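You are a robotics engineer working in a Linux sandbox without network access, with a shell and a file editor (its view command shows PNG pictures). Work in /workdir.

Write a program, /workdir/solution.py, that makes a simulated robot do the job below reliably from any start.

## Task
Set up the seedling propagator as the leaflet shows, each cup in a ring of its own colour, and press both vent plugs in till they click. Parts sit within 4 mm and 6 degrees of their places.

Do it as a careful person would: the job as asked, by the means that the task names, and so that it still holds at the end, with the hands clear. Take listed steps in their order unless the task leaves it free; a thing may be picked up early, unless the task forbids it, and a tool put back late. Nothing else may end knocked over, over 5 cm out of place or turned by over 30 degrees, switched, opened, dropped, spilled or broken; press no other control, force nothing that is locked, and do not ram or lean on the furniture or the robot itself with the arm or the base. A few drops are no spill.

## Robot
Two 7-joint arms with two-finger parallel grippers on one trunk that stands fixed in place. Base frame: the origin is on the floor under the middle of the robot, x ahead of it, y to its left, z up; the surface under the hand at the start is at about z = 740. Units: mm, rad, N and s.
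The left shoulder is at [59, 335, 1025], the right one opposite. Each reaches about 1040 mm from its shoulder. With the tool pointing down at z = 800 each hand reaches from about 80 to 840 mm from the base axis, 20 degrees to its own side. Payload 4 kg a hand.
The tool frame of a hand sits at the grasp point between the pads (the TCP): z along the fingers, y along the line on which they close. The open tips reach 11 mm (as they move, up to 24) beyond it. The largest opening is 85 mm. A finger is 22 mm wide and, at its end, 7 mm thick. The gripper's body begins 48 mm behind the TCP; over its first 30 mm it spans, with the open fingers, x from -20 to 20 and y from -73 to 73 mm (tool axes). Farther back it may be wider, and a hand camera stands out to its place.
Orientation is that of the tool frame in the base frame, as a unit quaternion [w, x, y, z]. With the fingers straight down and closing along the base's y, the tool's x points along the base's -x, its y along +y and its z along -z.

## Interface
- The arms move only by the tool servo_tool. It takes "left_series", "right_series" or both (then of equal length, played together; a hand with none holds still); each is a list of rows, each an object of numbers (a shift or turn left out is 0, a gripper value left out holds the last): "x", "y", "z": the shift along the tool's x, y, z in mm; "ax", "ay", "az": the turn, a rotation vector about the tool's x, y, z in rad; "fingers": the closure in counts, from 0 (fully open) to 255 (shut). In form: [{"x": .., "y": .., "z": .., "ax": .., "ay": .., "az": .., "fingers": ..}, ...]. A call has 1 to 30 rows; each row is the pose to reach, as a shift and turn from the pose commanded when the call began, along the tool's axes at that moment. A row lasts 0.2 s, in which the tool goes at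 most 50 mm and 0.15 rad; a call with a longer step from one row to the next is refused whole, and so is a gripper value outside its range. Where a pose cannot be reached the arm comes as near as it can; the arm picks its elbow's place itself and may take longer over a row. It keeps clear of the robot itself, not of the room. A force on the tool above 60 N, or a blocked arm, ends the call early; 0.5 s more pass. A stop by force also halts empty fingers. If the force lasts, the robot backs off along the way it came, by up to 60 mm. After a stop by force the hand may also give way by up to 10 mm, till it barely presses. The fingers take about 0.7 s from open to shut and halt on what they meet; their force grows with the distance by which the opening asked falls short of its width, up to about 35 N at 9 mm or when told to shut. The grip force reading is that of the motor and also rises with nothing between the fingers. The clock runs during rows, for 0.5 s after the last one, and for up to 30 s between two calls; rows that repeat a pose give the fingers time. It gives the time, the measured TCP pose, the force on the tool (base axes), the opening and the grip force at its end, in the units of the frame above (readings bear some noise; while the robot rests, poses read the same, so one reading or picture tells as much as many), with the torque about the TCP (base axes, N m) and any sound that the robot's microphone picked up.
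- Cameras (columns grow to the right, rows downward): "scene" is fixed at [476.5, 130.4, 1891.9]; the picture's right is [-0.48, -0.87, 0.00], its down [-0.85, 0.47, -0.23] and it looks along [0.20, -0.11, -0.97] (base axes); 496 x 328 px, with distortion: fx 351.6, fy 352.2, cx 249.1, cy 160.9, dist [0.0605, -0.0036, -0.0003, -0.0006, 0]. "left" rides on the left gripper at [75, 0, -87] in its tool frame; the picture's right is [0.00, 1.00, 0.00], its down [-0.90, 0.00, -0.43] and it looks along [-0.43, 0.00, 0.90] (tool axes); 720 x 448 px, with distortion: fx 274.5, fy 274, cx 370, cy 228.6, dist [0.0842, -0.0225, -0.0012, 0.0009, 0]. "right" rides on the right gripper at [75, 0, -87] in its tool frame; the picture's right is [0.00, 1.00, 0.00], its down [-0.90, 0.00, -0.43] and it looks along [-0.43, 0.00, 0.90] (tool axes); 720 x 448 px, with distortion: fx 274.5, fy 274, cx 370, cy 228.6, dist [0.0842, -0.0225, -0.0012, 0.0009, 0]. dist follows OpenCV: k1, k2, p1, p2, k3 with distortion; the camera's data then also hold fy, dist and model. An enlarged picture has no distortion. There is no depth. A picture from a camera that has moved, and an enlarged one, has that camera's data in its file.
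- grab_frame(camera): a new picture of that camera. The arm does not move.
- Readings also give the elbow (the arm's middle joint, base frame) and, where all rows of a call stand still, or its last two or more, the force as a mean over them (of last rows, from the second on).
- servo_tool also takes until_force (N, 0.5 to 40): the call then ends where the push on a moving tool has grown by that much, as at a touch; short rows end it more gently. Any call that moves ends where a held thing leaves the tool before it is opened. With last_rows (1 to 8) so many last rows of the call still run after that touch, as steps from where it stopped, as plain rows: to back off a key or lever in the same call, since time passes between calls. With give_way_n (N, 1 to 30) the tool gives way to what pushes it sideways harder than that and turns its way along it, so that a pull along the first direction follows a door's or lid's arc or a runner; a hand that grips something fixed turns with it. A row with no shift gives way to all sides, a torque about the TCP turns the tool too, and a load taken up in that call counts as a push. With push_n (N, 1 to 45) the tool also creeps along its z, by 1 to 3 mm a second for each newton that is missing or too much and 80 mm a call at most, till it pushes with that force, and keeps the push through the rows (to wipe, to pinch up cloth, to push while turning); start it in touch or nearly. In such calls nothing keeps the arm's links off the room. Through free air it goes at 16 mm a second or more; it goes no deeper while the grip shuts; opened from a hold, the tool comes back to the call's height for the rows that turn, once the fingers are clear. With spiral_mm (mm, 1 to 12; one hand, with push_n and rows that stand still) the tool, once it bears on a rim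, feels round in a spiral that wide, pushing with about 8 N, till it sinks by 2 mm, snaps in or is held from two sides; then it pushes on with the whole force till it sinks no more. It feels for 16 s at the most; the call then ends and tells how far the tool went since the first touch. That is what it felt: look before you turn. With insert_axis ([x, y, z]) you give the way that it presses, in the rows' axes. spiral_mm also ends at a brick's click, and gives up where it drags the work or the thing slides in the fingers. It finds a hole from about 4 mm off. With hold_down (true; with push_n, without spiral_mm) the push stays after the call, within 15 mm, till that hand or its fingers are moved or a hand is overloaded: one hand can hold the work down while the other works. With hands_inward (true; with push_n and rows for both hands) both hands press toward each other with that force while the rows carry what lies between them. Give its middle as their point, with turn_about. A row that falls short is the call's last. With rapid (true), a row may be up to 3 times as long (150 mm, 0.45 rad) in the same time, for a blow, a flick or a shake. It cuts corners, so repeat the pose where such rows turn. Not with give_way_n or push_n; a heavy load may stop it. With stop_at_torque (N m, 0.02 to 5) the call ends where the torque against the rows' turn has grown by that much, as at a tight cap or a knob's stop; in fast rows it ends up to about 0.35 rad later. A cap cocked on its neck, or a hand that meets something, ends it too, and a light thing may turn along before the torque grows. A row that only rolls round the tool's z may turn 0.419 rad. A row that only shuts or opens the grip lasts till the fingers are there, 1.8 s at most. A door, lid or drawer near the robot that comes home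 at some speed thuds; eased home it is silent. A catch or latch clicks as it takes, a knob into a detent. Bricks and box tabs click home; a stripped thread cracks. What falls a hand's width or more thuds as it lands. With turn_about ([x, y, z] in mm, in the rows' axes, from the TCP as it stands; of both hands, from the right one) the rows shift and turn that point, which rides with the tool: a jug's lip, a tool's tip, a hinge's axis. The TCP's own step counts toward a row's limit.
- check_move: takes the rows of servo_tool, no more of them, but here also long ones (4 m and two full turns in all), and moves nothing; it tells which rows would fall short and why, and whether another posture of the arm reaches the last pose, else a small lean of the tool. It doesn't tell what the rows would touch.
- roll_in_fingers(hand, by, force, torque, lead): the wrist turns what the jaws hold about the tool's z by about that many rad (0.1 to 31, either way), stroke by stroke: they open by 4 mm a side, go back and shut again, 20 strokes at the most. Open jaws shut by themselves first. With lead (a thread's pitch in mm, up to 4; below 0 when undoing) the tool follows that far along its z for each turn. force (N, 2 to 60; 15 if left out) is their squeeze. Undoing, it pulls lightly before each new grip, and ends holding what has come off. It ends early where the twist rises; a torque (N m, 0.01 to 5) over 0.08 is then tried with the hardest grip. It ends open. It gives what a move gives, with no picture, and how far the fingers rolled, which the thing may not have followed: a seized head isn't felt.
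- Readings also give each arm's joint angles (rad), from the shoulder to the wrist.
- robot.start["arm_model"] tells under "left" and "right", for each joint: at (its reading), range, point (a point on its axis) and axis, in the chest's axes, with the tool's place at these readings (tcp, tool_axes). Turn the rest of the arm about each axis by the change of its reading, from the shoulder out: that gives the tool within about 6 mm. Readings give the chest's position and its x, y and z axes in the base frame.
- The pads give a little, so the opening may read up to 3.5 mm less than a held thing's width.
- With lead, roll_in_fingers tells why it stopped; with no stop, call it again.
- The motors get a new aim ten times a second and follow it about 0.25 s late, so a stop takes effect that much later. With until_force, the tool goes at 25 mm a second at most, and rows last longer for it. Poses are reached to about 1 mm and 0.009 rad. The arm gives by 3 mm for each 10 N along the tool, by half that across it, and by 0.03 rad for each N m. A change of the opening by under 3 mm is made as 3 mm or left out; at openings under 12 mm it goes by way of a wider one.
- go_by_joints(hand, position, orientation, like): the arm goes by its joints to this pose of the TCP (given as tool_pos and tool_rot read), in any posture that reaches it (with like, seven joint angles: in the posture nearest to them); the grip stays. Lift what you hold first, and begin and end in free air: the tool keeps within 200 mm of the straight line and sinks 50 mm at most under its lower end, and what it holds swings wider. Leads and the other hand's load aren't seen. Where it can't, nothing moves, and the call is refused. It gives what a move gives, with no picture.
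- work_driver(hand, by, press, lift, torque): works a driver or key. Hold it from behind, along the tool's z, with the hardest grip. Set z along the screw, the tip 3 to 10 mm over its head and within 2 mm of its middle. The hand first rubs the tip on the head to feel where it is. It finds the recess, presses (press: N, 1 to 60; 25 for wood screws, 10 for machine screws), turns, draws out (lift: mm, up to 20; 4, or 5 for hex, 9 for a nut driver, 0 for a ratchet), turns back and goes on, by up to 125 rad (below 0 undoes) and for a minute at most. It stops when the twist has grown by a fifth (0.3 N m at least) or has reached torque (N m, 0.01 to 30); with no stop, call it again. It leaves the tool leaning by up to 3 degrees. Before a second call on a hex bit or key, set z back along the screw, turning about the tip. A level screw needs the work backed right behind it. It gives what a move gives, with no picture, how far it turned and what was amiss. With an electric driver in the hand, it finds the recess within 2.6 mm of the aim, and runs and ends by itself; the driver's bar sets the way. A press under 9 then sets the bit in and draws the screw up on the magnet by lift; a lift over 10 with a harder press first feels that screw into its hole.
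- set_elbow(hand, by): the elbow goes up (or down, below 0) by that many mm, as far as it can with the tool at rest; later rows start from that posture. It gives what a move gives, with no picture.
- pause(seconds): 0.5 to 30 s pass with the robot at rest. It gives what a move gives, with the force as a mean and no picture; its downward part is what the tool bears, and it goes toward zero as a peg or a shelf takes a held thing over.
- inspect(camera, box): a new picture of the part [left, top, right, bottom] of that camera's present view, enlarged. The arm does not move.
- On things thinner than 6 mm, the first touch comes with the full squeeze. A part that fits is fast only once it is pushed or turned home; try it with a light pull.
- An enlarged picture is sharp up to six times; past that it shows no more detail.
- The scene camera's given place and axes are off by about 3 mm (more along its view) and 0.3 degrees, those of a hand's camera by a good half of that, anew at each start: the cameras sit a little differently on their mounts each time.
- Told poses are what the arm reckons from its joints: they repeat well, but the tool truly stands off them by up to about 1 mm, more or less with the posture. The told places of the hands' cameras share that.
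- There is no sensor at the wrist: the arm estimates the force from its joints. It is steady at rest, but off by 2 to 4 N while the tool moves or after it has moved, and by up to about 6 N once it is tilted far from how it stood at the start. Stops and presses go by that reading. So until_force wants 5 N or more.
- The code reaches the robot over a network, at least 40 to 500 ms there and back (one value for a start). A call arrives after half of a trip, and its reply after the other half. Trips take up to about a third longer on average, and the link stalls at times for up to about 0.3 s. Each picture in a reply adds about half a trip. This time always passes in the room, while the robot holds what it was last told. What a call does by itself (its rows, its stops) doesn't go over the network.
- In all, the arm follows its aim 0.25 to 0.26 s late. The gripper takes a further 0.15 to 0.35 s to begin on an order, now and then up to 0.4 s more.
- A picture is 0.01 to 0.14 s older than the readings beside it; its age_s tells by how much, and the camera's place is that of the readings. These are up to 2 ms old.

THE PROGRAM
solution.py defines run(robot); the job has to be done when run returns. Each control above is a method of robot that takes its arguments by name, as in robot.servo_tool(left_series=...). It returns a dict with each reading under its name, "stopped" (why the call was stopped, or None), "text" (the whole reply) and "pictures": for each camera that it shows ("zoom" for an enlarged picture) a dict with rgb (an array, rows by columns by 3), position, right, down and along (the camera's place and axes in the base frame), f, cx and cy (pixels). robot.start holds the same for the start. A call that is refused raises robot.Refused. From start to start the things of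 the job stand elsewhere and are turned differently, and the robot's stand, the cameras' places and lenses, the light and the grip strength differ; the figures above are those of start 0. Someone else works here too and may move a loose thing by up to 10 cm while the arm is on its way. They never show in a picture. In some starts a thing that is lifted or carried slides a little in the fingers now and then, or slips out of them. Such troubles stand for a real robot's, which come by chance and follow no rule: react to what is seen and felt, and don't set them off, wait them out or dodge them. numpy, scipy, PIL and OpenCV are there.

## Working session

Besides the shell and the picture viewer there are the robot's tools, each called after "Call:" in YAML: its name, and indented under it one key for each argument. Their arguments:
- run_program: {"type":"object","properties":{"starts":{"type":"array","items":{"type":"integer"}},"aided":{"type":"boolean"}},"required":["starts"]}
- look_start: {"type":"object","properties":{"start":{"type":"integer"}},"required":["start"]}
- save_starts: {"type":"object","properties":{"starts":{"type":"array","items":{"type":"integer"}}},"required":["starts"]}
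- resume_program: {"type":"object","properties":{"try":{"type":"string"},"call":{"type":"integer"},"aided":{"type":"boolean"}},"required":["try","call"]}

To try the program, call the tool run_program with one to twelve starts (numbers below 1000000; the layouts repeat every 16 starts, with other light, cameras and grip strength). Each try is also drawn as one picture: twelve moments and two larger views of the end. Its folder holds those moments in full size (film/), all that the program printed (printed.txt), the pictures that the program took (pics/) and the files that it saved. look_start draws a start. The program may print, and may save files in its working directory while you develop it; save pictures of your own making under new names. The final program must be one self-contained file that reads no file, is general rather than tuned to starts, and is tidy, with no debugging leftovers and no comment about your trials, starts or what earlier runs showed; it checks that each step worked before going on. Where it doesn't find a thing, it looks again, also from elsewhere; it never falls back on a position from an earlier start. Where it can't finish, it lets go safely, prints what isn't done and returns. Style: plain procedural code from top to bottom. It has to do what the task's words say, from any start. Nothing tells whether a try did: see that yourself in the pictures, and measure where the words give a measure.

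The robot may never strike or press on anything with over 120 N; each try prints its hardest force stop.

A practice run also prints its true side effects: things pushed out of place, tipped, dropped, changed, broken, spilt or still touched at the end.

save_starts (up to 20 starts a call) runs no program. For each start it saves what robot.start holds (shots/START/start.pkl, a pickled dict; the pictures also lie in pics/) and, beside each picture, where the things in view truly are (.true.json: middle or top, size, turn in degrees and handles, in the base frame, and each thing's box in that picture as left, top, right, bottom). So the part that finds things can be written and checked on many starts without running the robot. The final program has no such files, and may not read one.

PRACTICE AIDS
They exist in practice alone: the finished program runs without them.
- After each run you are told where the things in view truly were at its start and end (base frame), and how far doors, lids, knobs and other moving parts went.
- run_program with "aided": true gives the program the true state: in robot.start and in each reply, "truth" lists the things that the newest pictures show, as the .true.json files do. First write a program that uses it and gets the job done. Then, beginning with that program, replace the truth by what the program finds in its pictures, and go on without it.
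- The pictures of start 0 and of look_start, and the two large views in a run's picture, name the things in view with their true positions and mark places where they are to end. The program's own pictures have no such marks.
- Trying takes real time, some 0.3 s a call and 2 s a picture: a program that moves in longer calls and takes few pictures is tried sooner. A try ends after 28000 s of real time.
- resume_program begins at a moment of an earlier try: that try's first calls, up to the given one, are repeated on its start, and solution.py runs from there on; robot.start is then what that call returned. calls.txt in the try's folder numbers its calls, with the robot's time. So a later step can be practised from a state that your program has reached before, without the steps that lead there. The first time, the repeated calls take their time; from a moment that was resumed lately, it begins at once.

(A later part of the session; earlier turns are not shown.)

```bash
cd /workdir; for d in runs/01[0-5]*; do echo $d; grep -E "^(MOVED|LOST|SLID|OFF|ENDED)" $d/log.txt | cut -c1-260; done
```

```text
runs/010_start1
runs/010_start13
MOVED plug [827.  129.  865.5] [821. 130. 869.] 4 587.6
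runs/010_start2
runs/010_start3
OFF cup [ 1.3 -2.   1. ] 0
MOVED leg [836. -96. 744.] [832. -98. 744.] 0 508.5
MOVED leg [836. 102. 744.] [832. 100. 744.] 0 508.5
MOVED leg [710. 102. 744.] [706. 101. 744.] 0 508.5
MOVED leg [710. -96. 744.] [706. -97. 744.] 0 508.5
MOVED deck [773.   2.  90.  38.] [769.   1.  90.  38.] 508.5
MOVED cup [815.   1. 749.] [811.  -1. 749.] 0 508.5
MOVED cup [814. -63. 749.] [805. -50. 757.] 42 508.5
MOVED cup [731.  69. 749.] [728.  65. 749.] 0 508.5
MOVED cup [731. -63. 749.] [727. -65. 749.] 0 508.5
MOVED dome [773.   2. -90.  18.] [767.   4. -90.  18.] 508.5
MOVED plug [773.   77.  865.5] [767.  79. 864.] 0 508.5
runs/010_start6
OFF leg [-1.  -1.1 -2.2] 0
MOVED leg [839. -46. 744.] [809. -57. 745.] 89 371.7
MOVED leg [ 713. -244.  744.] [ 700. -264.  743.] 82 371.7
MOVED leg [ 839. -244.  744.] [ 820. -255.  742.] 88 371.7
MOVED leg [714. -46. 744.] [689. -71. 740.] 79 371.7
MOVED deck [ 777. -146.  -90.   38.] [ 742. -168.  -85.   26.] 371.7
MOVED cup [819. -80. 749.] [780. -99. 744.] 0 371.7
MOVED cup [ 819. -146.  749.] [ 784. -165.  744.] 0 371.7
MOVED cup [ 818. -212.  749.] [ 788. -229.  744.] 0 371.7
MOVED cup [736. -80. 749.] [ 695. -107.  744.] 0 371.7
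MOVED cup [ 735. -146.  749.] [ 702. -171.  744.] 0 371.7
MOVED cup [ 733. -212.  749.] [ 626. -279.  730.] 77 371.7
MOVED base [ 776. -145.  -90.    0.] [ 764. -153.  -86.    0.] 371.7
SLID clear dome 398.3 tool frame [-0.8  0.2 -2.3] tilt 3 yaw 94.0
SLID clear dome 401.2 tool frame [-0.5  0.8 -2. ] tilt 3 yaw 94.0
MOVED plug [ 771.23173553 -227.81730377  865.5       ] [ 778. -227.  869.] 26 460.7
runs/010_start7
SLID cup deck 172.6 tool frame [ 1.  -2.5 -0.6] tilt 0 yaw 120.0
MOVED cup [ 621. -353.  740.] [ 593. -296.  740.] 0 247.2
MOVED cup [ 593. -296.  740.] [ 621. -353.  740.] 0 247.2
LOST cup 254.5 None [804.0, -80.6, 878.3] 40.3 0.0 None
MOVED cup [ 621. -353.  740.] [ 593. -296.  740.] 0 258.2
MOVED cup [ 593. -296.  740.] [ 621. -353.  740.] 0 258.2
LOST at {'kind': 'cup', 'colour': 'white', 'foot': array([ 669., -251.,  740.]), 'done': False, 'tilt': 0}
MOVED cup [ 621. -353.  740.] [ 593. -296.  740.] 0 263.6
MOVED cup [ 593. -296.  740.] [ 621. -353.  740.] 0 263.6
MOVED cup [ 621. -353.  740.] [ 593. -296.  740.] 0 268.1
MOVED cup [ 593. -296.  740.] [ 621. -353.  740.] 0 268.1
LOST cup 274.3 None [803.1, -90.5, 878.2] 40.3 0.0 None
MOVED cup [ 621. -353.  740.] [ 593. -296.  740.] 0 276.8
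MOVED cup [ 593. -296.  740.] [ 621. -353.  740.] 0 276.8
LOST at {'kind': 'cup', 'colour': 'white', 'foot': array([ 669., -251.,  740.]), 'done': False, 'tilt': 0}
MOVED cup [ 621. -353.  740.] [ 593. -296.  740.] 0 280.9
MOVED cup [ 593. -296.  740.] [ 621. -353.  740.] 0 280.9
MOVED cup [ 621. -353.  740.] [ 593. -296.  740.] 0 285.4
MOVED cup [ 593. -296.  740.] [ 621. -353.  740.] 0 285.4
LOST cup 291.4 None [802.6, -90.3, 878.0] 40.3 0.1 None
MOVED cup [ 621. -353.  740.] [ 593. -296.  740.] 0 295.0
MOVED cup [ 593. -296.  740.] [ 621. -353.  740.] 0 295.0
LOST at {'kind': 'cup', 'colour': 'white', 'foot': array([ 669., -251.,  740.]), 'done': False, 'tilt': 0}
MOVED cup [ 621. -353.  740.] [ 593. -296.  740.] 0 299.2
MOVED cup [ 593. -296.  740.] [ 621. -353.  740.] 0 299.2
MOVED cup [ 621. -353.  740.] [ 593. -296.  740.] 0 303.7
MOVED cup [ 593. -296.  740.] [ 621. -353.  740.] 0 303.7
LOST cup 309.9 None [802.2, -90.1, 878.0] 40.3 0.1 None
MOVED cup [ 621. -353.  740.] [ 593. -296.  740.] 0 313.5
MOVED cup [ 593. -296.  740.] [ 621. -353.  740.] 0 313.5
LOST at {'kind': 'cup', 'colour': 'white', 'foot': array([ 669., -251.,  740.]), 'done': False, 'tilt': 0}
MOVED cup [ 621. -353.  740.] [ 593. -296.  740.] 0 317.6
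MOVED cup [ 593. -296.  740.] [ 621. -353.  740.] 0 317.6
MOVED cup [ 621. -353.  740.] [ 593. -296.  740.] 0 322.2
MOVED cup [ 593. -296.  740.] [ 621. -353.  740.] 0 322.2
LOST cup 328.4 None [802.9, -90.3, 877.7] 40.3 0.0 None
MOVED cup [ 621. -353.  740.] [ 593. -296.  740.] 0 330.9
MOVED cup [ 593. -296.  740.] [ 621. -353.  740.] 0 330.9
LOST at {'kind': 'cup', 'colour': 'white', 'foot': array([ 669., -251.,  740.]), 'done': False, 'tilt': 0}
MOVED cup [ 621. -353.  740.] [ 593. -296.  740.] 0 335.3
MOVED cup [ 593. -296.  740.] [ 621. -353.  740.] 0 335.3
MOVED cup [ 621. -353.  740.] [ 593. -296.  740.] 0 339.8
MOVED cup [ 593. -296.  740.] [ 621. -353.  740.] 0 339.8
LOST cup 347.3 None [802.2, -90.5, 877.6] 41.1 0.0 None
MOVED cup [ 621. -353.  740.] [ 593. -296.  740.] 0 352.1
MOVED cup [ 593. -296.  740.] [ 621. -353.  740.] 0 352.1
LOST at {'kind': 'cup', 'colour': 'white', 'foot': array([ 669., -251.,  740.]), 'done': False, 'tilt': 0}
MOVED cup [ 621. -353.  740.] [ 593. -296.  740.] 0 357.0
MOVED cup [ 593. -296.  740.] [ 621. -353.  740.] 0 357.0
MOVED cup [ 621. -353.  740.] [ 593. -296.  740.] 0 361.6
MOVED cup [ 593. -296.  740.] [ 621. -353.  740.] 0 361.6
LOST cup 367.8 None [802.0, -90.4, 877.5] 40.3 0.1 None
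MOVED cup [ 621. -353.  740.] [ 593. -296.  740.] 0 371.4
MOVED cup [ 593. -296.  740.] [ 621. -353.  740.] 0 371.4
LOST at {'kind': 'cup', 'colour': 'white', 'foot': array([ 669., -251.,  740.]), 'done': False, 'tilt': 0}
MOVED cup [ 621. -353.  740.] [ 593. -296.  740.] 0 375.9
MOVED cup [ 593. -296.  740.] [ 621. -353.  740.] 0 375.9
MOVED cup [ 621. -353.  740.] [ 593. -296.  740.] 0 381.7
MOVED cup [ 593. -296.  740.] [ 621. -353.  740.] 0 381.7
LOST cup 387.7 None [804.1, -91.1, 878.6] 40.3 0.0 None
MOVED cup [ 621. -353.  740.] [ 593. -296.  740.] 0 390.2
MOVED cup [ 593. -296.  740.] [ 621. -353.  740.] 0 390.2
LOST at {'kind': 'cup', 'colour': 'white', 'foot': array([ 669., -251.,  740.]), 'done': False, 'tilt': 0}
MOVED cup [ 621. -353.  740.] [ 593. -296.  740.] 0 394.4
MOVED cup [ 593. -296.  740.] [ 621. -353.  740.] 0 394.4
MOVED cup [ 621. -353.  740.] [ 593. -296.  740.] 0 399.0
MOVED cup [ 593. -296.  740.] [ 621. -353.  740.] 0 399.0
LOST cup 405.0 None [803.6, -91.0, 878.1] 41.1 0.0 None
MOVED cup [ 621. -353.  740.] [ 593. -296.  740.] 0 407.6
MOVED cup [ 593. -296.  740.] [ 621. -353.  740.] 0 407.6
LOST at {'kind': 'cup', 'colour': 'white', 'foot': array([ 669., -251.,  740.]), 'done': False, 'tilt': 0}
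MOVED cup [ 621. -353.  740.] [ 593. -296.  740.] 0 411.6
MOVED cup [ 593. -296.  740.] [ 621. -353.  740.] 0 411.6
MOVED cup [ 621. -353.  740.] [ 593. -296.  740.] 0 417.2
MOVED cup [ 593. -296.  740.] [ 621. -353.  740.] 0 417.2
LOST cup 424.4 None [803.7, -91.3, 878.3] 40.3 0.1 None
MOVED cup [ 621. -353.  740.] [ 593. -296.  740.] 0 426.8
MOVED cup [ 593. -296.  740.] [ 621. -353.  740.] 0 426.8
LOST at {'kind': 'cup', 'colour': 'white', 'foot': array([ 669., -251.,  740.]), 'done': False, 'tilt': 0}
MOVED cup [ 621. -353.  740.] [ 593. -296.  740.] 0 431.0
MOVED cup [ 593. -296.  740.] [ 621. -353.  740.] 0 431.0
MOVED cup [ 621. -353.  740.] [ 593. -296.  740.] 0 436.8
MOVED cup [ 593. -296.  740.] [ 621. -353.  740.] 0 436.8
LOST cup 442.7 None [803.0, -90.7, 877.7] 40.3 0.1 None
MOVED cup [ 621. -353.  740.] [ 593. -296.  740.] 0 445.2
MOVED cup [ 593. -296.  740.] [ 621. -353.  740.] 0 445.2
LOST at {'kind': 'cup', 'colour': 'white', 'foot': array([ 669., -251.,  740.]), 'done': False, 'tilt': 0}
MOVED cup [ 621. -353.  740.] [ 593. -296.  740.] 0 449.6
MOVED cup [ 593. -296.  740.] [ 621. -353.  740.] 0 449.6
MOVED cup [ 621. -353.  740.] [ 593. -296.  740.] 0 454.2
MOVED cup [ 593. -296.  740.] [ 621. -353.  740.] 0 454.2
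LOST cup 460.4 None [802.8, -90.9, 877.4] 41.1 0.2 None
MOVED cup [ 621. -353.  740.] [ 593. -296.  740.] 0 462.8
MOVED cup [ 593. -296.  740.] [ 621. -353.  740.] 0 462.8
LOST at {'kind': 'cup', 'colour': 'white', 'foot': array([ 669., -251.,  740.]), 'done': False, 'tilt': 0}
MOVED cup [ 621. -353.  740.] [ 593. -296.  740.] 0 468.1
MOVED cup [ 593. -296.  740.] [ 621. -353.  740.] 0 468.1
MOVED cup [ 621. -353.  740.] [ 593. -296.  740.] 0 473.7
MOVED cup [ 593. -296.  740.] [ 621. -353.  740.] 0 473.7
LOST cup 481.0 None [803.8, -91.1, 878.2] 41.1 0.0 None
MOVED cup [ 621. -353.  740.] [ 593. -296.  740.] 0 483.5
MOVED cup [ 593. -296.  740.] [ 621. -353.  740.] 0 483.5
LOST at {'kind': 'cup', 'colour': 'white', 'foot': array([ 669., -251.,  740.]), 'done': False, 'tilt': 0}
MOVED cup [ 621. -353.  740.] [ 593. -296.  740.] 0 487.7
MOVED cup [ 593. -296.  740.] [ 621. -353.  740.] 0 487.7
MOVED cup [ 621. -353.  740.] [ 593. -296.  740.] 0 492.3
MOVED cup [ 593. -296.  740.] [ 621. -353.  740.] 0 492.3
LOST cup 498.5 None [803.8, -91.0, 878.1] 40.7 0.0 None
MOVED cup [ 621. -353.  740.] [ 593. -296.  740.] 0 501.0
MOVED cup [ 593. -296.  740.] [ 621. -353.  740.] 0 501.0
LOST at {'kind': 'cup', 'colour': 'white', 'foot': array([ 669., -251.,  740.]), 'done': False, 'tilt': 0}
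MOVED cup [ 621. -353.  740.] [ 593. -296.  740.] 0 505.2
MOVED cup [ 593. -296.  740.] [ 621. -353.  740.] 0 505.2
MOVED cup [ 621. -353.  740.] [ 593. -296.  740.] 0 509.8
MOVED cup [ 593. -296.  740.] [ 621. -353.  740.] 0 509.8
LOST cup 515.9 None [803.8, -90.9, 878.4] 41.1 0.0 None
MOVED cup [ 621. -353.  740.] [ 593. -296.  740.] 0 518.4
MOVED cup [ 593. -296.  740.] [ 621. -353.  740.] 0 518.4
LOST at {'kind': 'cup', 'colour': 'white', 'foot': array([ 669., -251.,  740.]), 'done': False, 'tilt': 0}
MOVED cup [ 621. -353.  740.] [ 593. -296.  740.] 0 522.6
MOVED cup [ 593. -296.  740.] [ 621. -353.  740.] 0 522.6
MOVED cup [ 621. -353.  740.] [ 593. -296.  740.] 0 528.2
MOVED cup [ 593. -296.  740.] [ 621. -353.  740.] 0 528.2
LOST cup 534.2 None [803.6, -91.0, 878.3] 40.3 0.1 None
MOVED cup [ 621. -353.  740.] [ 593. -296.  740.] 0 536.7
MOVED cup [ 593. -296.  740.] [ 621. -353.  740.] 0 536.7
LOST at {'kind': 'cup', 'colour': 'white', 'foot': array([ 669., -251.,  740.]), 'done': False, 'tilt': 0}
MOVED cup [ 621. -353.  740.] [ 593. -296.  740.] 0 540.9
MOVED cup [ 593. -296.  740.] [ 621. -353.  740.] 0 540.9
MOVED cup [ 621. -353.  740.] [ 593. -296.  740.] 0 545.4
MOVED cup [ 593. -296.  740.] [ 621. -353.  740.] 0 545.4
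LOST cup 551.6 None [803.0, -91.1, 878.1] 40.3 0.0 None
MOVED cup [ 621. -353.  740.] [ 593. -296.  740.] 0 554.1
MOVED cup [ 593. -296.  740.] [ 621. -353.  740.] 0 554.1
LOST at {'kind': 'cup', 'colour': 'white', 'foot': array([ 669., -251.,  740.]), 'done': False, 'tilt': 0}
MOVED cup [ 621. -353.  740.] [ 593. -296.  740.] 0 558.4
MOVED cup [ 593. -296.  740.] [ 621. -353.  740.] 0 558.4
MOVED cup [ 621. -353.  740.] [ 593. -296.  740.] 0 562.9
MOVED cup [ 593. -296.  740.] [ 621. -353.  740.] 0 562.9
LOST cup 569.0 None [803.0, -91.2, 878.2] 41.1 0.1 None
MOVED cup [ 621. -353.  740.] [ 593. -296.  740.] 0 571.5
MOVED cup [ 593. -296.  740.] [ 621. -353.  740.] 0 571.5
LOST at {'kind': 'cup', 'colour': 'white', 'foot': array([ 669., -251.,  740.]), 'done': False, 'tilt': 0}
MOVED cup [ 621. -353.  740.] [ 593. -296.  740.] 0 575.7
MOVED cup [ 593. -296.  740.] [ 621. -353.  740.] 0 575.7
MOVED cup [ 621. -353.  740.] [ 593. -296.  740.] 0 580.2
MOVED cup [ 593. -296.  740.] [ 621. -353.  740.] 0 580.2
LOST cup 586.3 None [803.4, -90.9, 878.4] 40.3 0.1 None
MOVED cup [ 621. -353.  740.] [ 593. -296.  740.] 0 588.7
MOVED cup [ 593. -296.  740.] [ 621. -353.  740.] 0 588.7
LOST at {'kind': 'cup', 'colour': 'white', 'foot': array([ 669., -251.,  740.]), 'done': False, 'tilt': 0}
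MOVED cup [ 621. -353.  740.] [ 593. -296.  740.] 0 592.9
MOVED cup [ 593. -296.  740.] [ 621. -353.  740.] 0 592.9
MOVED cup [ 621. -353.  740.] [ 593. -296.  740.] 0 597.5
MOVED cup [ 593. -296.  740.] [ 621. -353.  740.] 0 597.5
LOST cup 603.7 None [803.2, -91.0, 877.8] 40.7 0.1 None
MOVED cup [ 621. -353.  740.] [ 593. -296.  740.] 0 606.2
MOVED cup [ 593. -296.  740.] [ 621. -353.  740.] 0 606.2
LOST at {'kind': 'cup', 'colour': 'white', 'foot': array([ 669., -251.,  740.]), 'done': False, 'tilt': 0}
MOVED cup [ 621. -353.  740.] [ 593. -296.  740.] 0 610.4
MOVED cup [ 593. -296.  740.] [ 621. -353.  740.] 0 610.4
MOVED cup [ 621. -353.  740.] [ 593. -296.  740.] 0 614.9
MOVED cup [ 593. -296.  740.] [ 621. -353.  740.] 0 614.9
LOST cup 620.9 None [803.2, -91.0, 878.1] 41.1 0.0 None
MOVED cup [ 621. -353.  740.] [ 593. -296.  740.] 0 623.4
MOVED cup [ 593. -296.  740.] [ 621. -353.  740.] 0 623.4
LOST at {'kind': 'cup', 'colour': 'white', 'foot': array([ 669., -251.,  740.]), 'done': False, 'tilt': 0}
MOVED cup [ 621. -353.  740.] [ 593. -296.  740.] 0 627.6
MOVED cup [ 593. -296.  740.] [ 621. -353.  740.] 0 627.6
MOVED cup [ 621. -353.  740.] [ 593. -296.  740.] 0 632.1
MOVED cup [ 593. -296.  740.] [ 621. -353.  740.] 0 632.1
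LOST cup 638.1 None [802.9, -91.3, 877.7] 40.3 0.1 None
MOVED cup [ 621. -353.  740.] [ 593. -296.  740.] 0 640.6
MOVED cup [ 593. -296.  740.] [ 621. -353.  740.] 0 640.6
LOST at {'kind': 'cup', 'colour': 'white', 'foot': array([ 669., -251.,  740.]), 'done': False, 'tilt': 0}
MOVED cup [ 621. -353.  740.] [ 593. -296.  740.] 0 644.9
MOVED cup [ 593. -296.  740.] [ 621. -353.  740.] 0 644.9
MOVED cup [ 621. -353.  740.] [ 593. -296.  740.] 0 649.4
MOVED cup [ 593. -296.  740.] [ 621. -353.  740.] 0 649.4
LOST cup 655.3 None [803.1, -91.1, 877.9] 40.3 0.1 None
MOVED cup [ 621. -353.  740.] [ 593. -296.  740.] 0 657.8
MOVED cup [ 593. -296.  740.] [ 621. -353.  740.] 0 657.8
LOST at {'kind': 'cup', 'colour': 'white', 'foot': array([ 669., -251.,  740.]), 'done': False, 'tilt': 0}
MOVED cup [ 621. -353.  740.] [ 593. -296.  740.] 0 662.1
MOVED cup [ 593. -296.  740.] [ 621. -353.  740.] 0 662.1
MOVED cup [ 621. -353.  740.] [ 593. -296.  740.] 0 666.5
MOVED cup [ 593. -296.  740.] [ 621. -353.  740.] 0 666.5
LOST cup 672.7 None [803.2, -90.9, 877.8] 40.3 0.0 None
MOVED cup [ 621. -353.  740.] [ 593. -296.  740.] 0 675.2
MOVED cup [ 593. -296.  740.] [ 621. -353.  740.] 0 675.2
LOST at {'kind': 'cup', 'colour': 'white', 'foot': array([ 669., -251.,  740.]), 'done': False, 'tilt': 0}
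MOVED cup [ 621. -353.  740.] [ 593. -296.  740.] 0 679.4
MOVED cup [ 593. -296.  740.] [ 621. -353.  740.] 0 679.4
MOVED cup [ 621. -353.  740.] [ 593. -296.  740.] 0 683.9
MOVED cup [ 593. -296.  740.] [ 621. -353.  740.] 0 683.9
LOST cup 689.9 None [802.8, -91.1, 877.8] 40.3 0.0 None
MOVED cup [ 621. -353.  740.] [ 593. -296.  740.] 0 692.3
MOVED cup [ 593. -296.  740.] [ 621. -353.  740.] 0 692.3
LOST at {'kind': 'cup', 'colour': 'white', 'foot': array([ 669., -251.,  740.]), 'done': False, 'tilt': 0}
MOVED cup [ 621. -353.  740.] [ 593. -296.  740.] 0 696.5
MOVED cup [ 593. -296.  740.] [ 621. -353.  740.] 0 696.5
MOVED cup [ 621. -353.  740.] [ 593. -296.  740.] 0 701.0
MOVED cup [ 593. -296.  740.] [ 621. -353.  740.] 0 701.0
LOST cup 707.0 None [802.5, -90.8, 877.9] 40.3 0.1 None
MOVED cup [ 621. -353.  740.] [ 593. -296.  740.] 0 709.4
MOVED cup [ 593. -296.  740.] [ 621. -353.  740.] 0 709.4
LOST at {'kind': 'cup', 'colour': 'white', 'foot': array([ 669., -251.,  740.]), 'done': False, 'tilt': 0}
MOVED cup [ 621. -353.  740.] [ 593. -296.  740.] 0 713.6
< truncated lines 245-14756 >
...6.  740.] 0 33389.6
MOVED cup [ 593. -296.  740.] [ 621. -353.  740.] 0 33389.6
MOVED cup [ 621. -353.  740.] [ 593. -296.  740.] 0 33394.1
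MOVED cup [ 593. -296.  740.] [ 621. -353.  740.] 0 33394.1
LOST cup 33400.1 None [804.0, -91.0, 878.6] 40.3 0.1 None
MOVED cup [ 621. -353.  740.] [ 593. -296.  740.] 0 33402.6
MOVED cup [ 593. -296.  740.] [ 621. -353.  740.] 0 33402.6
LOST at {'kind': 'cup', 'colour': 'white', 'foot': array([ 669., -251.,  740.]), 'done': False, 'tilt': 0}
MOVED cup [ 621. -353.  740.] [ 593. -296.  740.] 0 33406.7
MOVED cup [ 593. -296.  740.] [ 621. -353.  740.] 0 33406.7
MOVED cup [ 621. -353.  740.] [ 593. -296.  740.] 0 33411.4
MOVED cup [ 593. -296.  740.] [ 621. -353.  740.] 0 33411.4
LOST cup 33417.4 None [803.6, -91.1, 878.4] 40.3 0.1 None
MOVED cup [ 621. -353.  740.] [ 593. -296.  740.] 0 33419.8
MOVED cup [ 593. -296.  740.] [ 621. -353.  740.] 0 33419.8
LOST at {'kind': 'cup', 'colour': 'white', 'foot': array([ 669., -251.,  740.]), 'done': False, 'tilt': 0}
MOVED cup [ 621. -353.  740.] [ 593. -296.  740.] 0 33424.0
MOVED cup [ 593. -296.  740.] [ 621. -353.  740.] 0 33424.0
MOVED cup [ 621. -353.  740.] [ 593. -296.  740.] 0 33428.4
MOVED cup [ 593. -296.  740.] [ 621. -353.  740.] 0 33428.4
LOST cup 33434.6 None [803.4, -90.9, 878.1] 40.3 0.1 None
MOVED cup [ 621. -353.  740.] [ 593. -296.  740.] 0 33437.1
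MOVED cup [ 593. -296.  740.] [ 621. -353.  740.] 0 33437.1
LOST at {'kind': 'cup', 'colour': 'white', 'foot': array([ 669., -251.,  740.]), 'done': False, 'tilt': 0}
MOVED cup [ 621. -353.  740.] [ 593. -296.  740.] 0 33441.2
MOVED cup [ 593. -296.  740.] [ 621. -353.  740.] 0 33441.2
MOVED cup [ 621. -353.  740.] [ 593. -296.  740.] 0 33445.8
MOVED cup [ 593. -296.  740.] [ 621. -353.  740.] 0 33445.8
LOST cup 33452.0 None [803.0, -90.8, 878.0] 40.3 0.0 None
MOVED cup [ 621. -353.  740.] [ 593. -296.  740.] 0 33454.5
MOVED cup [ 593. -296.  740.] [ 621. -353.  740.] 0 33454.5
LOST at {'kind': 'cup', 'colour': 'white', 'foot': array([ 669., -251.,  740.]), 'done': False, 'tilt': 0}
MOVED cup [ 621. -353.  740.] [ 593. -296.  740.] 0 33458.6
MOVED cup [ 593. -296.  740.] [ 621. -353.  740.] 0 33458.6
MOVED cup [ 621. -353.  740.] [ 593. -296.  740.] 0 33463.2
MOVED cup [ 593. -296.  740.] [ 621. -353.  740.] 0 33463.2
LOST cup 33469.2 None [803.5, -91.1, 878.4] 40.3 0.1 None
MOVED cup [ 621. -353.  740.] [ 593. -296.  740.] 0 33471.6
MOVED cup [ 593. -296.  740.] [ 621. -353.  740.] 0 33471.6
LOST at {'kind': 'cup', 'colour': 'white', 'foot': array([ 669., -251.,  740.]), 'done': False, 'tilt': 0}
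MOVED cup [ 621. -353.  740.] [ 593. -296.  740.] 0 33475.7
MOVED cup [ 593. -296.  740.] [ 621. -353.  740.] 0 33475.7
MOVED cup [ 621. -353.  740.] [ 593. -296.  740.] 0 33480.2
MOVED cup [ 593. -296.  740.] [ 621. -353.  740.] 0 33480.2
LOST cup 33486.2 None [802.9, -91.0, 878.7] 40.3 0.0 None
MOVED cup [ 621. -353.  740.] [ 593. -296.  740.] 0 33488.7
MOVED cup [ 593. -296.  740.] [ 621. -353.  740.] 0 33488.7
LOST at {'kind': 'cup', 'colour': 'white', 'foot': array([ 669., -251.,  740.]), 'done': False, 'tilt': 0}
MOVED cup [ 621. -353.  740.] [ 593. -296.  740.] 0 33492.8
MOVED cup [ 593. -296.  740.] [ 621. -353.  740.] 0 33492.8
MOVED cup [ 621. -353.  740.] [ 593. -296.  740.] 0 33498.8
MOVED cup [ 593. -296.  740.] [ 621. -353.  740.] 0 33498.8
LOST cup 33504.8 None [803.1, -90.7, 878.5] 41.1 0.2 None
MOVED cup [ 621. -353.  740.] [ 593. -296.  740.] 0 33507.3
MOVED cup [ 593. -296.  740.] [ 621. -353.  740.] 0 33507.3
LOST at {'kind': 'cup', 'colour': 'white', 'foot': array([ 669., -251.,  740.]), 'done': False, 'tilt': 0}
MOVED cup [ 621. -353.  740.] [ 593. -296.  740.] 0 33511.4
MOVED cup [ 593. -296.  740.] [ 621. -353.  740.] 0 33511.4
MOVED cup [ 621. -353.  740.] [ 593. -296.  740.] 0 33515.9
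MOVED cup [ 593. -296.  740.] [ 621. -353.  740.] 0 33515.9
LOST cup 33521.9 None [802.9, -90.7, 878.2] 40.3 0.0 None
MOVED cup [ 621. -353.  740.] [ 593. -296.  740.] 0 33524.3
MOVED cup [ 593. -296.  740.] [ 621. -353.  740.] 0 33524.3
LOST at {'kind': 'cup', 'colour': 'white', 'foot': array([ 669., -251.,  740.]), 'done': False, 'tilt': 0}
MOVED cup [ 621. -353.  740.] [ 593. -296.  740.] 0 33528.5
MOVED cup [ 593. -296.  740.] [ 621. -353.  740.] 0 33528.5
MOVED cup [ 621. -353.  740.] [ 593. -296.  740.] 0 33533.0
MOVED cup [ 593. -296.  740.] [ 621. -353.  740.] 0 33533.0
LOST cup 33539.0 None [803.3, -90.8, 878.5] 40.3 0.0 None
MOVED cup [ 621. -353.  740.] [ 593. -296.  740.] 0 33541.5
MOVED cup [ 593. -296.  740.] [ 621. -353.  740.] 0 33541.5
LOST at {'kind': 'cup', 'colour': 'white', 'foot': array([ 669., -251.,  740.]), 'done': False, 'tilt': 0}
MOVED cup [ 621. -353.  740.] [ 593. -296.  740.] 0 33545.5
MOVED cup [ 593. -296.  740.] [ 621. -353.  740.] 0 33545.5
MOVED cup [ 621. -353.  740.] [ 593. -296.  740.] 0 33550.1
MOVED cup [ 593. -296.  740.] [ 621. -353.  740.] 0 33550.1
LOST cup 33556.1 None [803.2, -90.5, 877.9] 40.3 0.1 None
MOVED cup [ 621. -353.  740.] [ 593. -296.  740.] 0 33558.6
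MOVED cup [ 593. -296.  740.] [ 621. -353.  740.] 0 33558.6
LOST at {'kind': 'cup', 'colour': 'white', 'foot': array([ 669., -251.,  740.]), 'done': False, 'tilt': 0}
MOVED cup [ 621. -353.  740.] [ 593. -296.  740.] 0 33562.7
MOVED cup [ 593. -296.  740.] [ 621. -353.  740.] 0 33562.7
MOVED cup [ 621. -353.  740.] [ 593. -296.  740.] 0 33567.3
MOVED cup [ 593. -296.  740.] [ 621. -353.  740.] 0 33567.3
LOST cup 33573.2 None [802.9, -90.4, 878.1] 40.3 0.0 None
MOVED cup [ 621. -353.  740.] [ 593. -296.  740.] 0 33575.7
MOVED cup [ 593. -296.  740.] [ 621. -353.  740.] 0 33575.7
LOST at {'kind': 'cup', 'colour': 'white', 'foot': array([ 669., -251.,  740.]), 'done': False, 'tilt': 0}
MOVED cup [ 621. -353.  740.] [ 593. -296.  740.] 0 33579.8
MOVED cup [ 593. -296.  740.] [ 621. -353.  740.] 0 33579.8
MOVED cup [ 621. -353.  740.] [ 593. -296.  740.] 0 33584.4
MOVED cup [ 593. -296.  740.] [ 621. -353.  740.] 0 33584.4
LOST cup 33590.4 None [802.6, -90.8, 878.5] 40.3 0.0 None
MOVED cup [ 621. -353.  740.] [ 593. -296.  740.] 0 33592.8
MOVED cup [ 593. -296.  740.] [ 621. -353.  740.] 0 33592.8
LOST at {'kind': 'cup', 'colour': 'white', 'foot': array([ 669., -251.,  740.]), 'done': False, 'tilt': 0}
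MOVED cup [ 621. -353.  740.] [ 593. -296.  740.] 0 33597.1
MOVED cup [ 593. -296.  740.] [ 621. -353.  740.] 0 33597.1
MOVED cup [ 621. -353.  740.] [ 593. -296.  740.] 0 33601.7
MOVED cup [ 593. -296.  740.] [ 621. -353.  740.] 0 33601.7
LOST cup 33607.9 None [802.7, -90.6, 878.4] 41.1 0.0 None
MOVED cup [ 621. -353.  740.] [ 593. -296.  740.] 0 33610.3
MOVED cup [ 593. -296.  740.] [ 621. -353.  740.] 0 33610.3
LOST at {'kind': 'cup', 'colour': 'white', 'foot': array([ 669., -251.,  740.]), 'done': False, 'tilt': 0}
MOVED cup [ 621. -353.  740.] [ 593. -296.  740.] 0 33614.4
MOVED cup [ 593. -296.  740.] [ 621. -353.  740.] 0 33614.4
MOVED cup [ 621. -353.  740.] [ 593. -296.  740.] 0 33618.9
MOVED cup [ 593. -296.  740.] [ 621. -353.  740.] 0 33618.9
LOST cup 33625.0 None [802.9, -90.9, 878.1] 40.3 0.0 None
MOVED cup [ 621. -353.  740.] [ 593. -296.  740.] 0 33627.5
MOVED cup [ 593. -296.  740.] [ 621. -353.  740.] 0 33627.5
LOST at {'kind': 'cup', 'colour': 'white', 'foot': array([ 669., -251.,  740.]), 'done': False, 'tilt': 0}
MOVED cup [ 621. -353.  740.] [ 593. -296.  740.] 0 33631.6
MOVED cup [ 593. -296.  740.] [ 621. -353.  740.] 0 33631.6
MOVED cup [ 621. -353.  740.] [ 593. -296.  740.] 0 33636.1
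MOVED cup [ 593. -296.  740.] [ 621. -353.  740.] 0 33636.1
LOST cup 33642.1 None [802.7, -90.9, 878.2] 41.1 0.0 None
MOVED cup [ 621. -353.  740.] [ 593. -296.  740.] 0 33644.6
MOVED cup [ 593. -296.  740.] [ 621. -353.  740.] 0 33644.6
LOST at {'kind': 'cup', 'colour': 'white', 'foot': array([ 669., -251.,  740.]), 'done': False, 'tilt': 0}
MOVED cup [ 621. -353.  740.] [ 593. -296.  740.] 0 33648.7
MOVED cup [ 593. -296.  740.] [ 621. -353.  740.] 0 33648.7
MOVED cup [ 621. -353.  740.] [ 593. -296.  740.] 0 33653.2
MOVED cup [ 593. -296.  740.] [ 621. -353.  740.] 0 33653.2
LOST cup 33659.4 None [802.6, -90.7, 878.2] 40.3 0.0 None
MOVED cup [ 621. -353.  740.] [ 593. -296.  740.] 0 33661.9
MOVED cup [ 593. -296.  740.] [ 621. -353.  740.] 0 33661.9
LOST at {'kind': 'cup', 'colour': 'white', 'foot': array([ 669., -251.,  740.]), 'done': False, 'tilt': 0}
MOVED cup [ 621. -353.  740.] [ 593. -296.  740.] 0 33666.0
MOVED cup [ 593. -296.  740.] [ 621. -353.  740.] 0 33666.0
MOVED cup [ 621. -353.  740.] [ 593. -296.  740.] 0 33670.6
MOVED cup [ 593. -296.  740.] [ 621. -353.  740.] 0 33670.6
LOST cup 33676.8 None [802.3, -90.7, 877.8] 41.1 0.2 None
MOVED cup [ 621. -353.  740.] [ 593. -296.  740.] 0 33681.7
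MOVED cup [ 593. -296.  740.] [ 621. -353.  740.] 0 33681.7
LOST at {'kind': 'cup', 'colour': 'white', 'foot': array([ 669., -251.,  740.]), 'done': False, 'tilt': 0}
MOVED cup [ 621. -353.  740.] [ 593. -296.  740.] 0 33685.8
MOVED cup [ 593. -296.  740.] [ 621. -353.  740.] 0 33685.8
MOVED cup [ 621. -353.  740.] [ 593. -296.  740.] 0 33691.4
MOVED cup [ 593. -296.  740.] [ 621. -353.  740.] 0 33691.4
LOST cup 33699.7 None [803.9, -92.0, 878.3] 40.7 0.1 None
MOVED cup [ 621. -353.  740.] [ 593. -296.  740.] 0 33702.2
MOVED cup [ 593. -296.  740.] [ 621. -353.  740.] 0 33702.2
LOST at {'kind': 'cup', 'colour': 'white', 'foot': array([ 669., -251.,  740.]), 'done': False, 'tilt': 0}
MOVED cup [ 621. -353.  740.] [ 593. -296.  740.] 0 33706.3
MOVED cup [ 593. -296.  740.] [ 621. -353.  740.] 0 33706.3
MOVED cup [ 621. -353.  740.] [ 593. -296.  740.] 0 33711.9
MOVED cup [ 593. -296.  740.] [ 621. -353.  740.] 0 33711.9
LOST cup 33717.9 None [804.4, -91.8, 878.3] 41.1 0.1 None
MOVED cup [ 621. -353.  740.] [ 593. -296.  740.] 0 33720.3
MOVED cup [ 593. -296.  740.] [ 621. -353.  740.] 0 33720.3
LOST at {'kind': 'cup', 'colour': 'white', 'foot': array([ 669., -251.,  740.]), 'done': False, 'tilt': 0}
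MOVED cup [ 621. -353.  740.] [ 593. -296.  740.] 0 33724.4
MOVED cup [ 593. -296.  740.] [ 621. -353.  740.] 0 33724.4
MOVED cup [ 621. -353.  740.] [ 593. -296.  740.] 0 33728.9
MOVED cup [ 593. -296.  740.] [ 621. -353.  740.] 0 33728.9
LOST cup 33735.2 None [804.0, -91.6, 877.8] 41.1 0.1 None
MOVED cup [ 621. -353.  740.] [ 593. -296.  740.] 0 33737.7
MOVED cup [ 593. -296.  740.] [ 621. -353.  740.] 0 33737.7
LOST at {'kind': 'cup', 'colour': 'white', 'foot': array([ 669., -251.,  740.]), 'done': False, 'tilt': 0}
MOVED cup [ 621. -353.  740.] [ 593. -296.  740.] 0 33741.8
MOVED cup [ 593. -296.  740.] [ 621. -353.  740.] 0 33741.8
MOVED cup [ 621. -353.  740.] [ 593. -296.  740.] 0 33747.5
MOVED cup [ 593. -296.  740.] [ 621. -353.  740.] 0 33747.5
LOST cup 33753.5 None [803.8, -91.9, 878.0] 40.7 0.0 None
MOVED cup [ 621. -353.  740.] [ 593. -296.  740.] 0 33756.0
MOVED cup [ 593. -296.  740.] [ 621. -353.  740.] 0 33756.0
LOST at {'kind': 'cup', 'colour': 'white', 'foot': array([ 669., -251.,  740.]), 'done': False, 'tilt': 0}
MOVED cup [ 621. -353.  740.] [ 593. -296.  740.] 0 33760.1
MOVED cup [ 593. -296.  740.] [ 621. -353.  740.] 0 33760.1
MOVED cup [ 621. -353.  740.] [ 593. -296.  740.] 0 33765.7
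MOVED cup [ 593. -296.  740.] [ 621. -353.  740.] 0 33765.7
LOST cup 33773.1 None [803.8, -91.9, 877.7] 40.3 0.1 None
MOVED cup [ 621. -353.  740.] [ 593. -296.  740.] 0 33775.6
MOVED cup [ 593. -296.  740.] [ 621. -353.  740.] 0 33775.6
LOST at {'kind': 'cup', 'colour': 'white', 'foot': array([ 669., -251.,  740.]), 'done': False, 'tilt': 0}
MOVED cup [ 621. -353.  740.] [ 593. -296.  740.] 0 33779.8
MOVED cup [ 593. -296.  740.] [ 621. -353.  740.] 0 33779.8
MOVED cup [ 621. -353.  740.] [ 593. -296.  740.] 0 33785.4
MOVED cup [ 593. -296.  740.] [ 621. -353.  740.] 0 33785.4
LOST cup 33791.4 None [803.8, -91.5, 877.9] 41.1 0.1 None
MOVED cup [ 621. -353.  740.] [ 593. -296.  740.] 0 33793.9
MOVED cup [ 593. -296.  740.] [ 621. -353.  740.] 0 33793.9
LOST at {'kind': 'cup', 'colour': 'white', 'foot': array([ 669., -251.,  740.]), 'done': False, 'tilt': 0}
MOVED cup [ 621. -353.  740.] [ 593. -296.  740.] 0 33799.2
MOVED cup [ 593. -296.  740.] [ 621. -353.  740.] 0 33799.2
MOVED cup [ 621. -353.  740.] [ 593. -296.  740.] 0 33804.8
MOVED cup [ 593. -296.  740.] [ 621. -353.  740.] 0 33804.8
LOST cup 33811.0 None [803.7, -91.8, 878.0] 40.3 0.1 None
MOVED cup [ 621. -353.  740.] [ 593. -296.  740.] 0 33813.5
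MOVED cup [ 593. -296.  740.] [ 621. -353.  740.] 0 33813.5
LOST at {'kind': 'cup', 'colour': 'white', 'foot': array([ 669., -251.,  740.]), 'done': False, 'tilt': 0}
MOVED cup [ 621. -353.  740.] [ 593. -296.  740.] 0 33817.7
MOVED cup [ 593. -296.  740.] [ 621. -353.  740.] 0 33817.7
MOVED cup [ 621. -353.  740.] [ 593. -296.  740.] 0 33823.3
MOVED cup [ 593. -296.  740.] [ 621. -353.  740.] 0 33823.3
LOST cup 33830.7 None [803.8, -91.3, 878.0] 41.1 0.1 None
MOVED cup [ 621. -353.  740.] [ 593. -296.  740.] 0 33833.2
MOVED cup [ 593. -296.  740.] [ 621. -353.  740.] 0 33833.2
LOST at {'kind': 'cup', 'colour': 'white', 'foot': array([ 669., -251.,  740.]), 'done': False, 'tilt': 0}
MOVED cup [ 621. -353.  740.] [ 593. -296.  740.] 0 33837.4
MOVED cup [ 593. -296.  740.] [ 621. -353.  740.] 0 33837.4
MOVED cup [ 621. -353.  740.] [ 593. -296.  740.] 0 33841.9
MOVED cup [ 593. -296.  740.] [ 621. -353.  740.] 0 33841.9
LOST cup 33847.9 None [803.7, -91.6, 878.0] 40.7 0.1 None
MOVED cup [ 621. -353.  740.] [ 593. -296.  740.] 0 33850.4
MOVED cup [ 593. -296.  740.] [ 621. -353.  740.] 0 33850.4
LOST at {'kind': 'cup', 'colour': 'white', 'foot': array([ 669., -251.,  740.]), 'done': False, 'tilt': 0}
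MOVED cup [ 621. -353.  740.] [ 593. -296.  740.] 0 33854.7
MOVED cup [ 593. -296.  740.] [ 621. -353.  740.] 0 33854.7
MOVED cup [ 621. -353.  740.] [ 593. -296.  740.] 0 33859.2
MOVED cup [ 593. -296.  740.] [ 621. -353.  740.] 0 33859.2
LOST cup 33865.4 None [803.6, -91.6, 877.5] 40.3 0.2 None
MOVED cup [ 621. -353.  740.] [ 593. -296.  740.] 0 33867.9
MOVED cup [ 593. -296.  740.] [ 621. -353.  740.] 0 33867.9
LOST at {'kind': 'cup', 'colour': 'white', 'foot': array([ 669., -251.,  740.]), 'done': False, 'tilt': 0}
MOVED cup [ 621. -353.  740.] [ 593. -296.  740.] 0 33873.4
MOVED cup [ 593. -296.  740.] [ 621. -353.  740.] 0 33873.4
MOVED cup [ 621. -353.  740.] [ 593. -296.  740.] 0 33877.9
MOVED cup [ 593. -296.  740.] [ 621. -353.  740.] 0 33877.9
LOST cup 33885.0 None [803.5, -92.0, 877.5] 41.1 0.0 None
MOVED cup [ 621. -353.  740.] [ 593. -296.  740.] 0 33887.5
MOVED cup [ 593. -296.  740.] [ 621. -353.  740.] 0 33887.5
LOST at {'kind': 'cup', 'colour': 'white', 'foot': array([ 669., -251.,  740.]), 'done': False, 'tilt': 0}
MOVED cup [ 621. -353.  740.] [ 593. -296.  740.] 0 33892.9
MOVED cup [ 593. -296.  740.] [ 621. -353.  740.] 0 33892.9
MOVED cup [ 621. -353.  740.] [ 593. -296.  740.] 0 33897.4
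MOVED cup [ 593. -296.  740.] [ 621. -353.  740.] 0 33897.4
LOST cup 33903.5 None [802.9, -91.7, 877.8] 40.3 0.1 None
```

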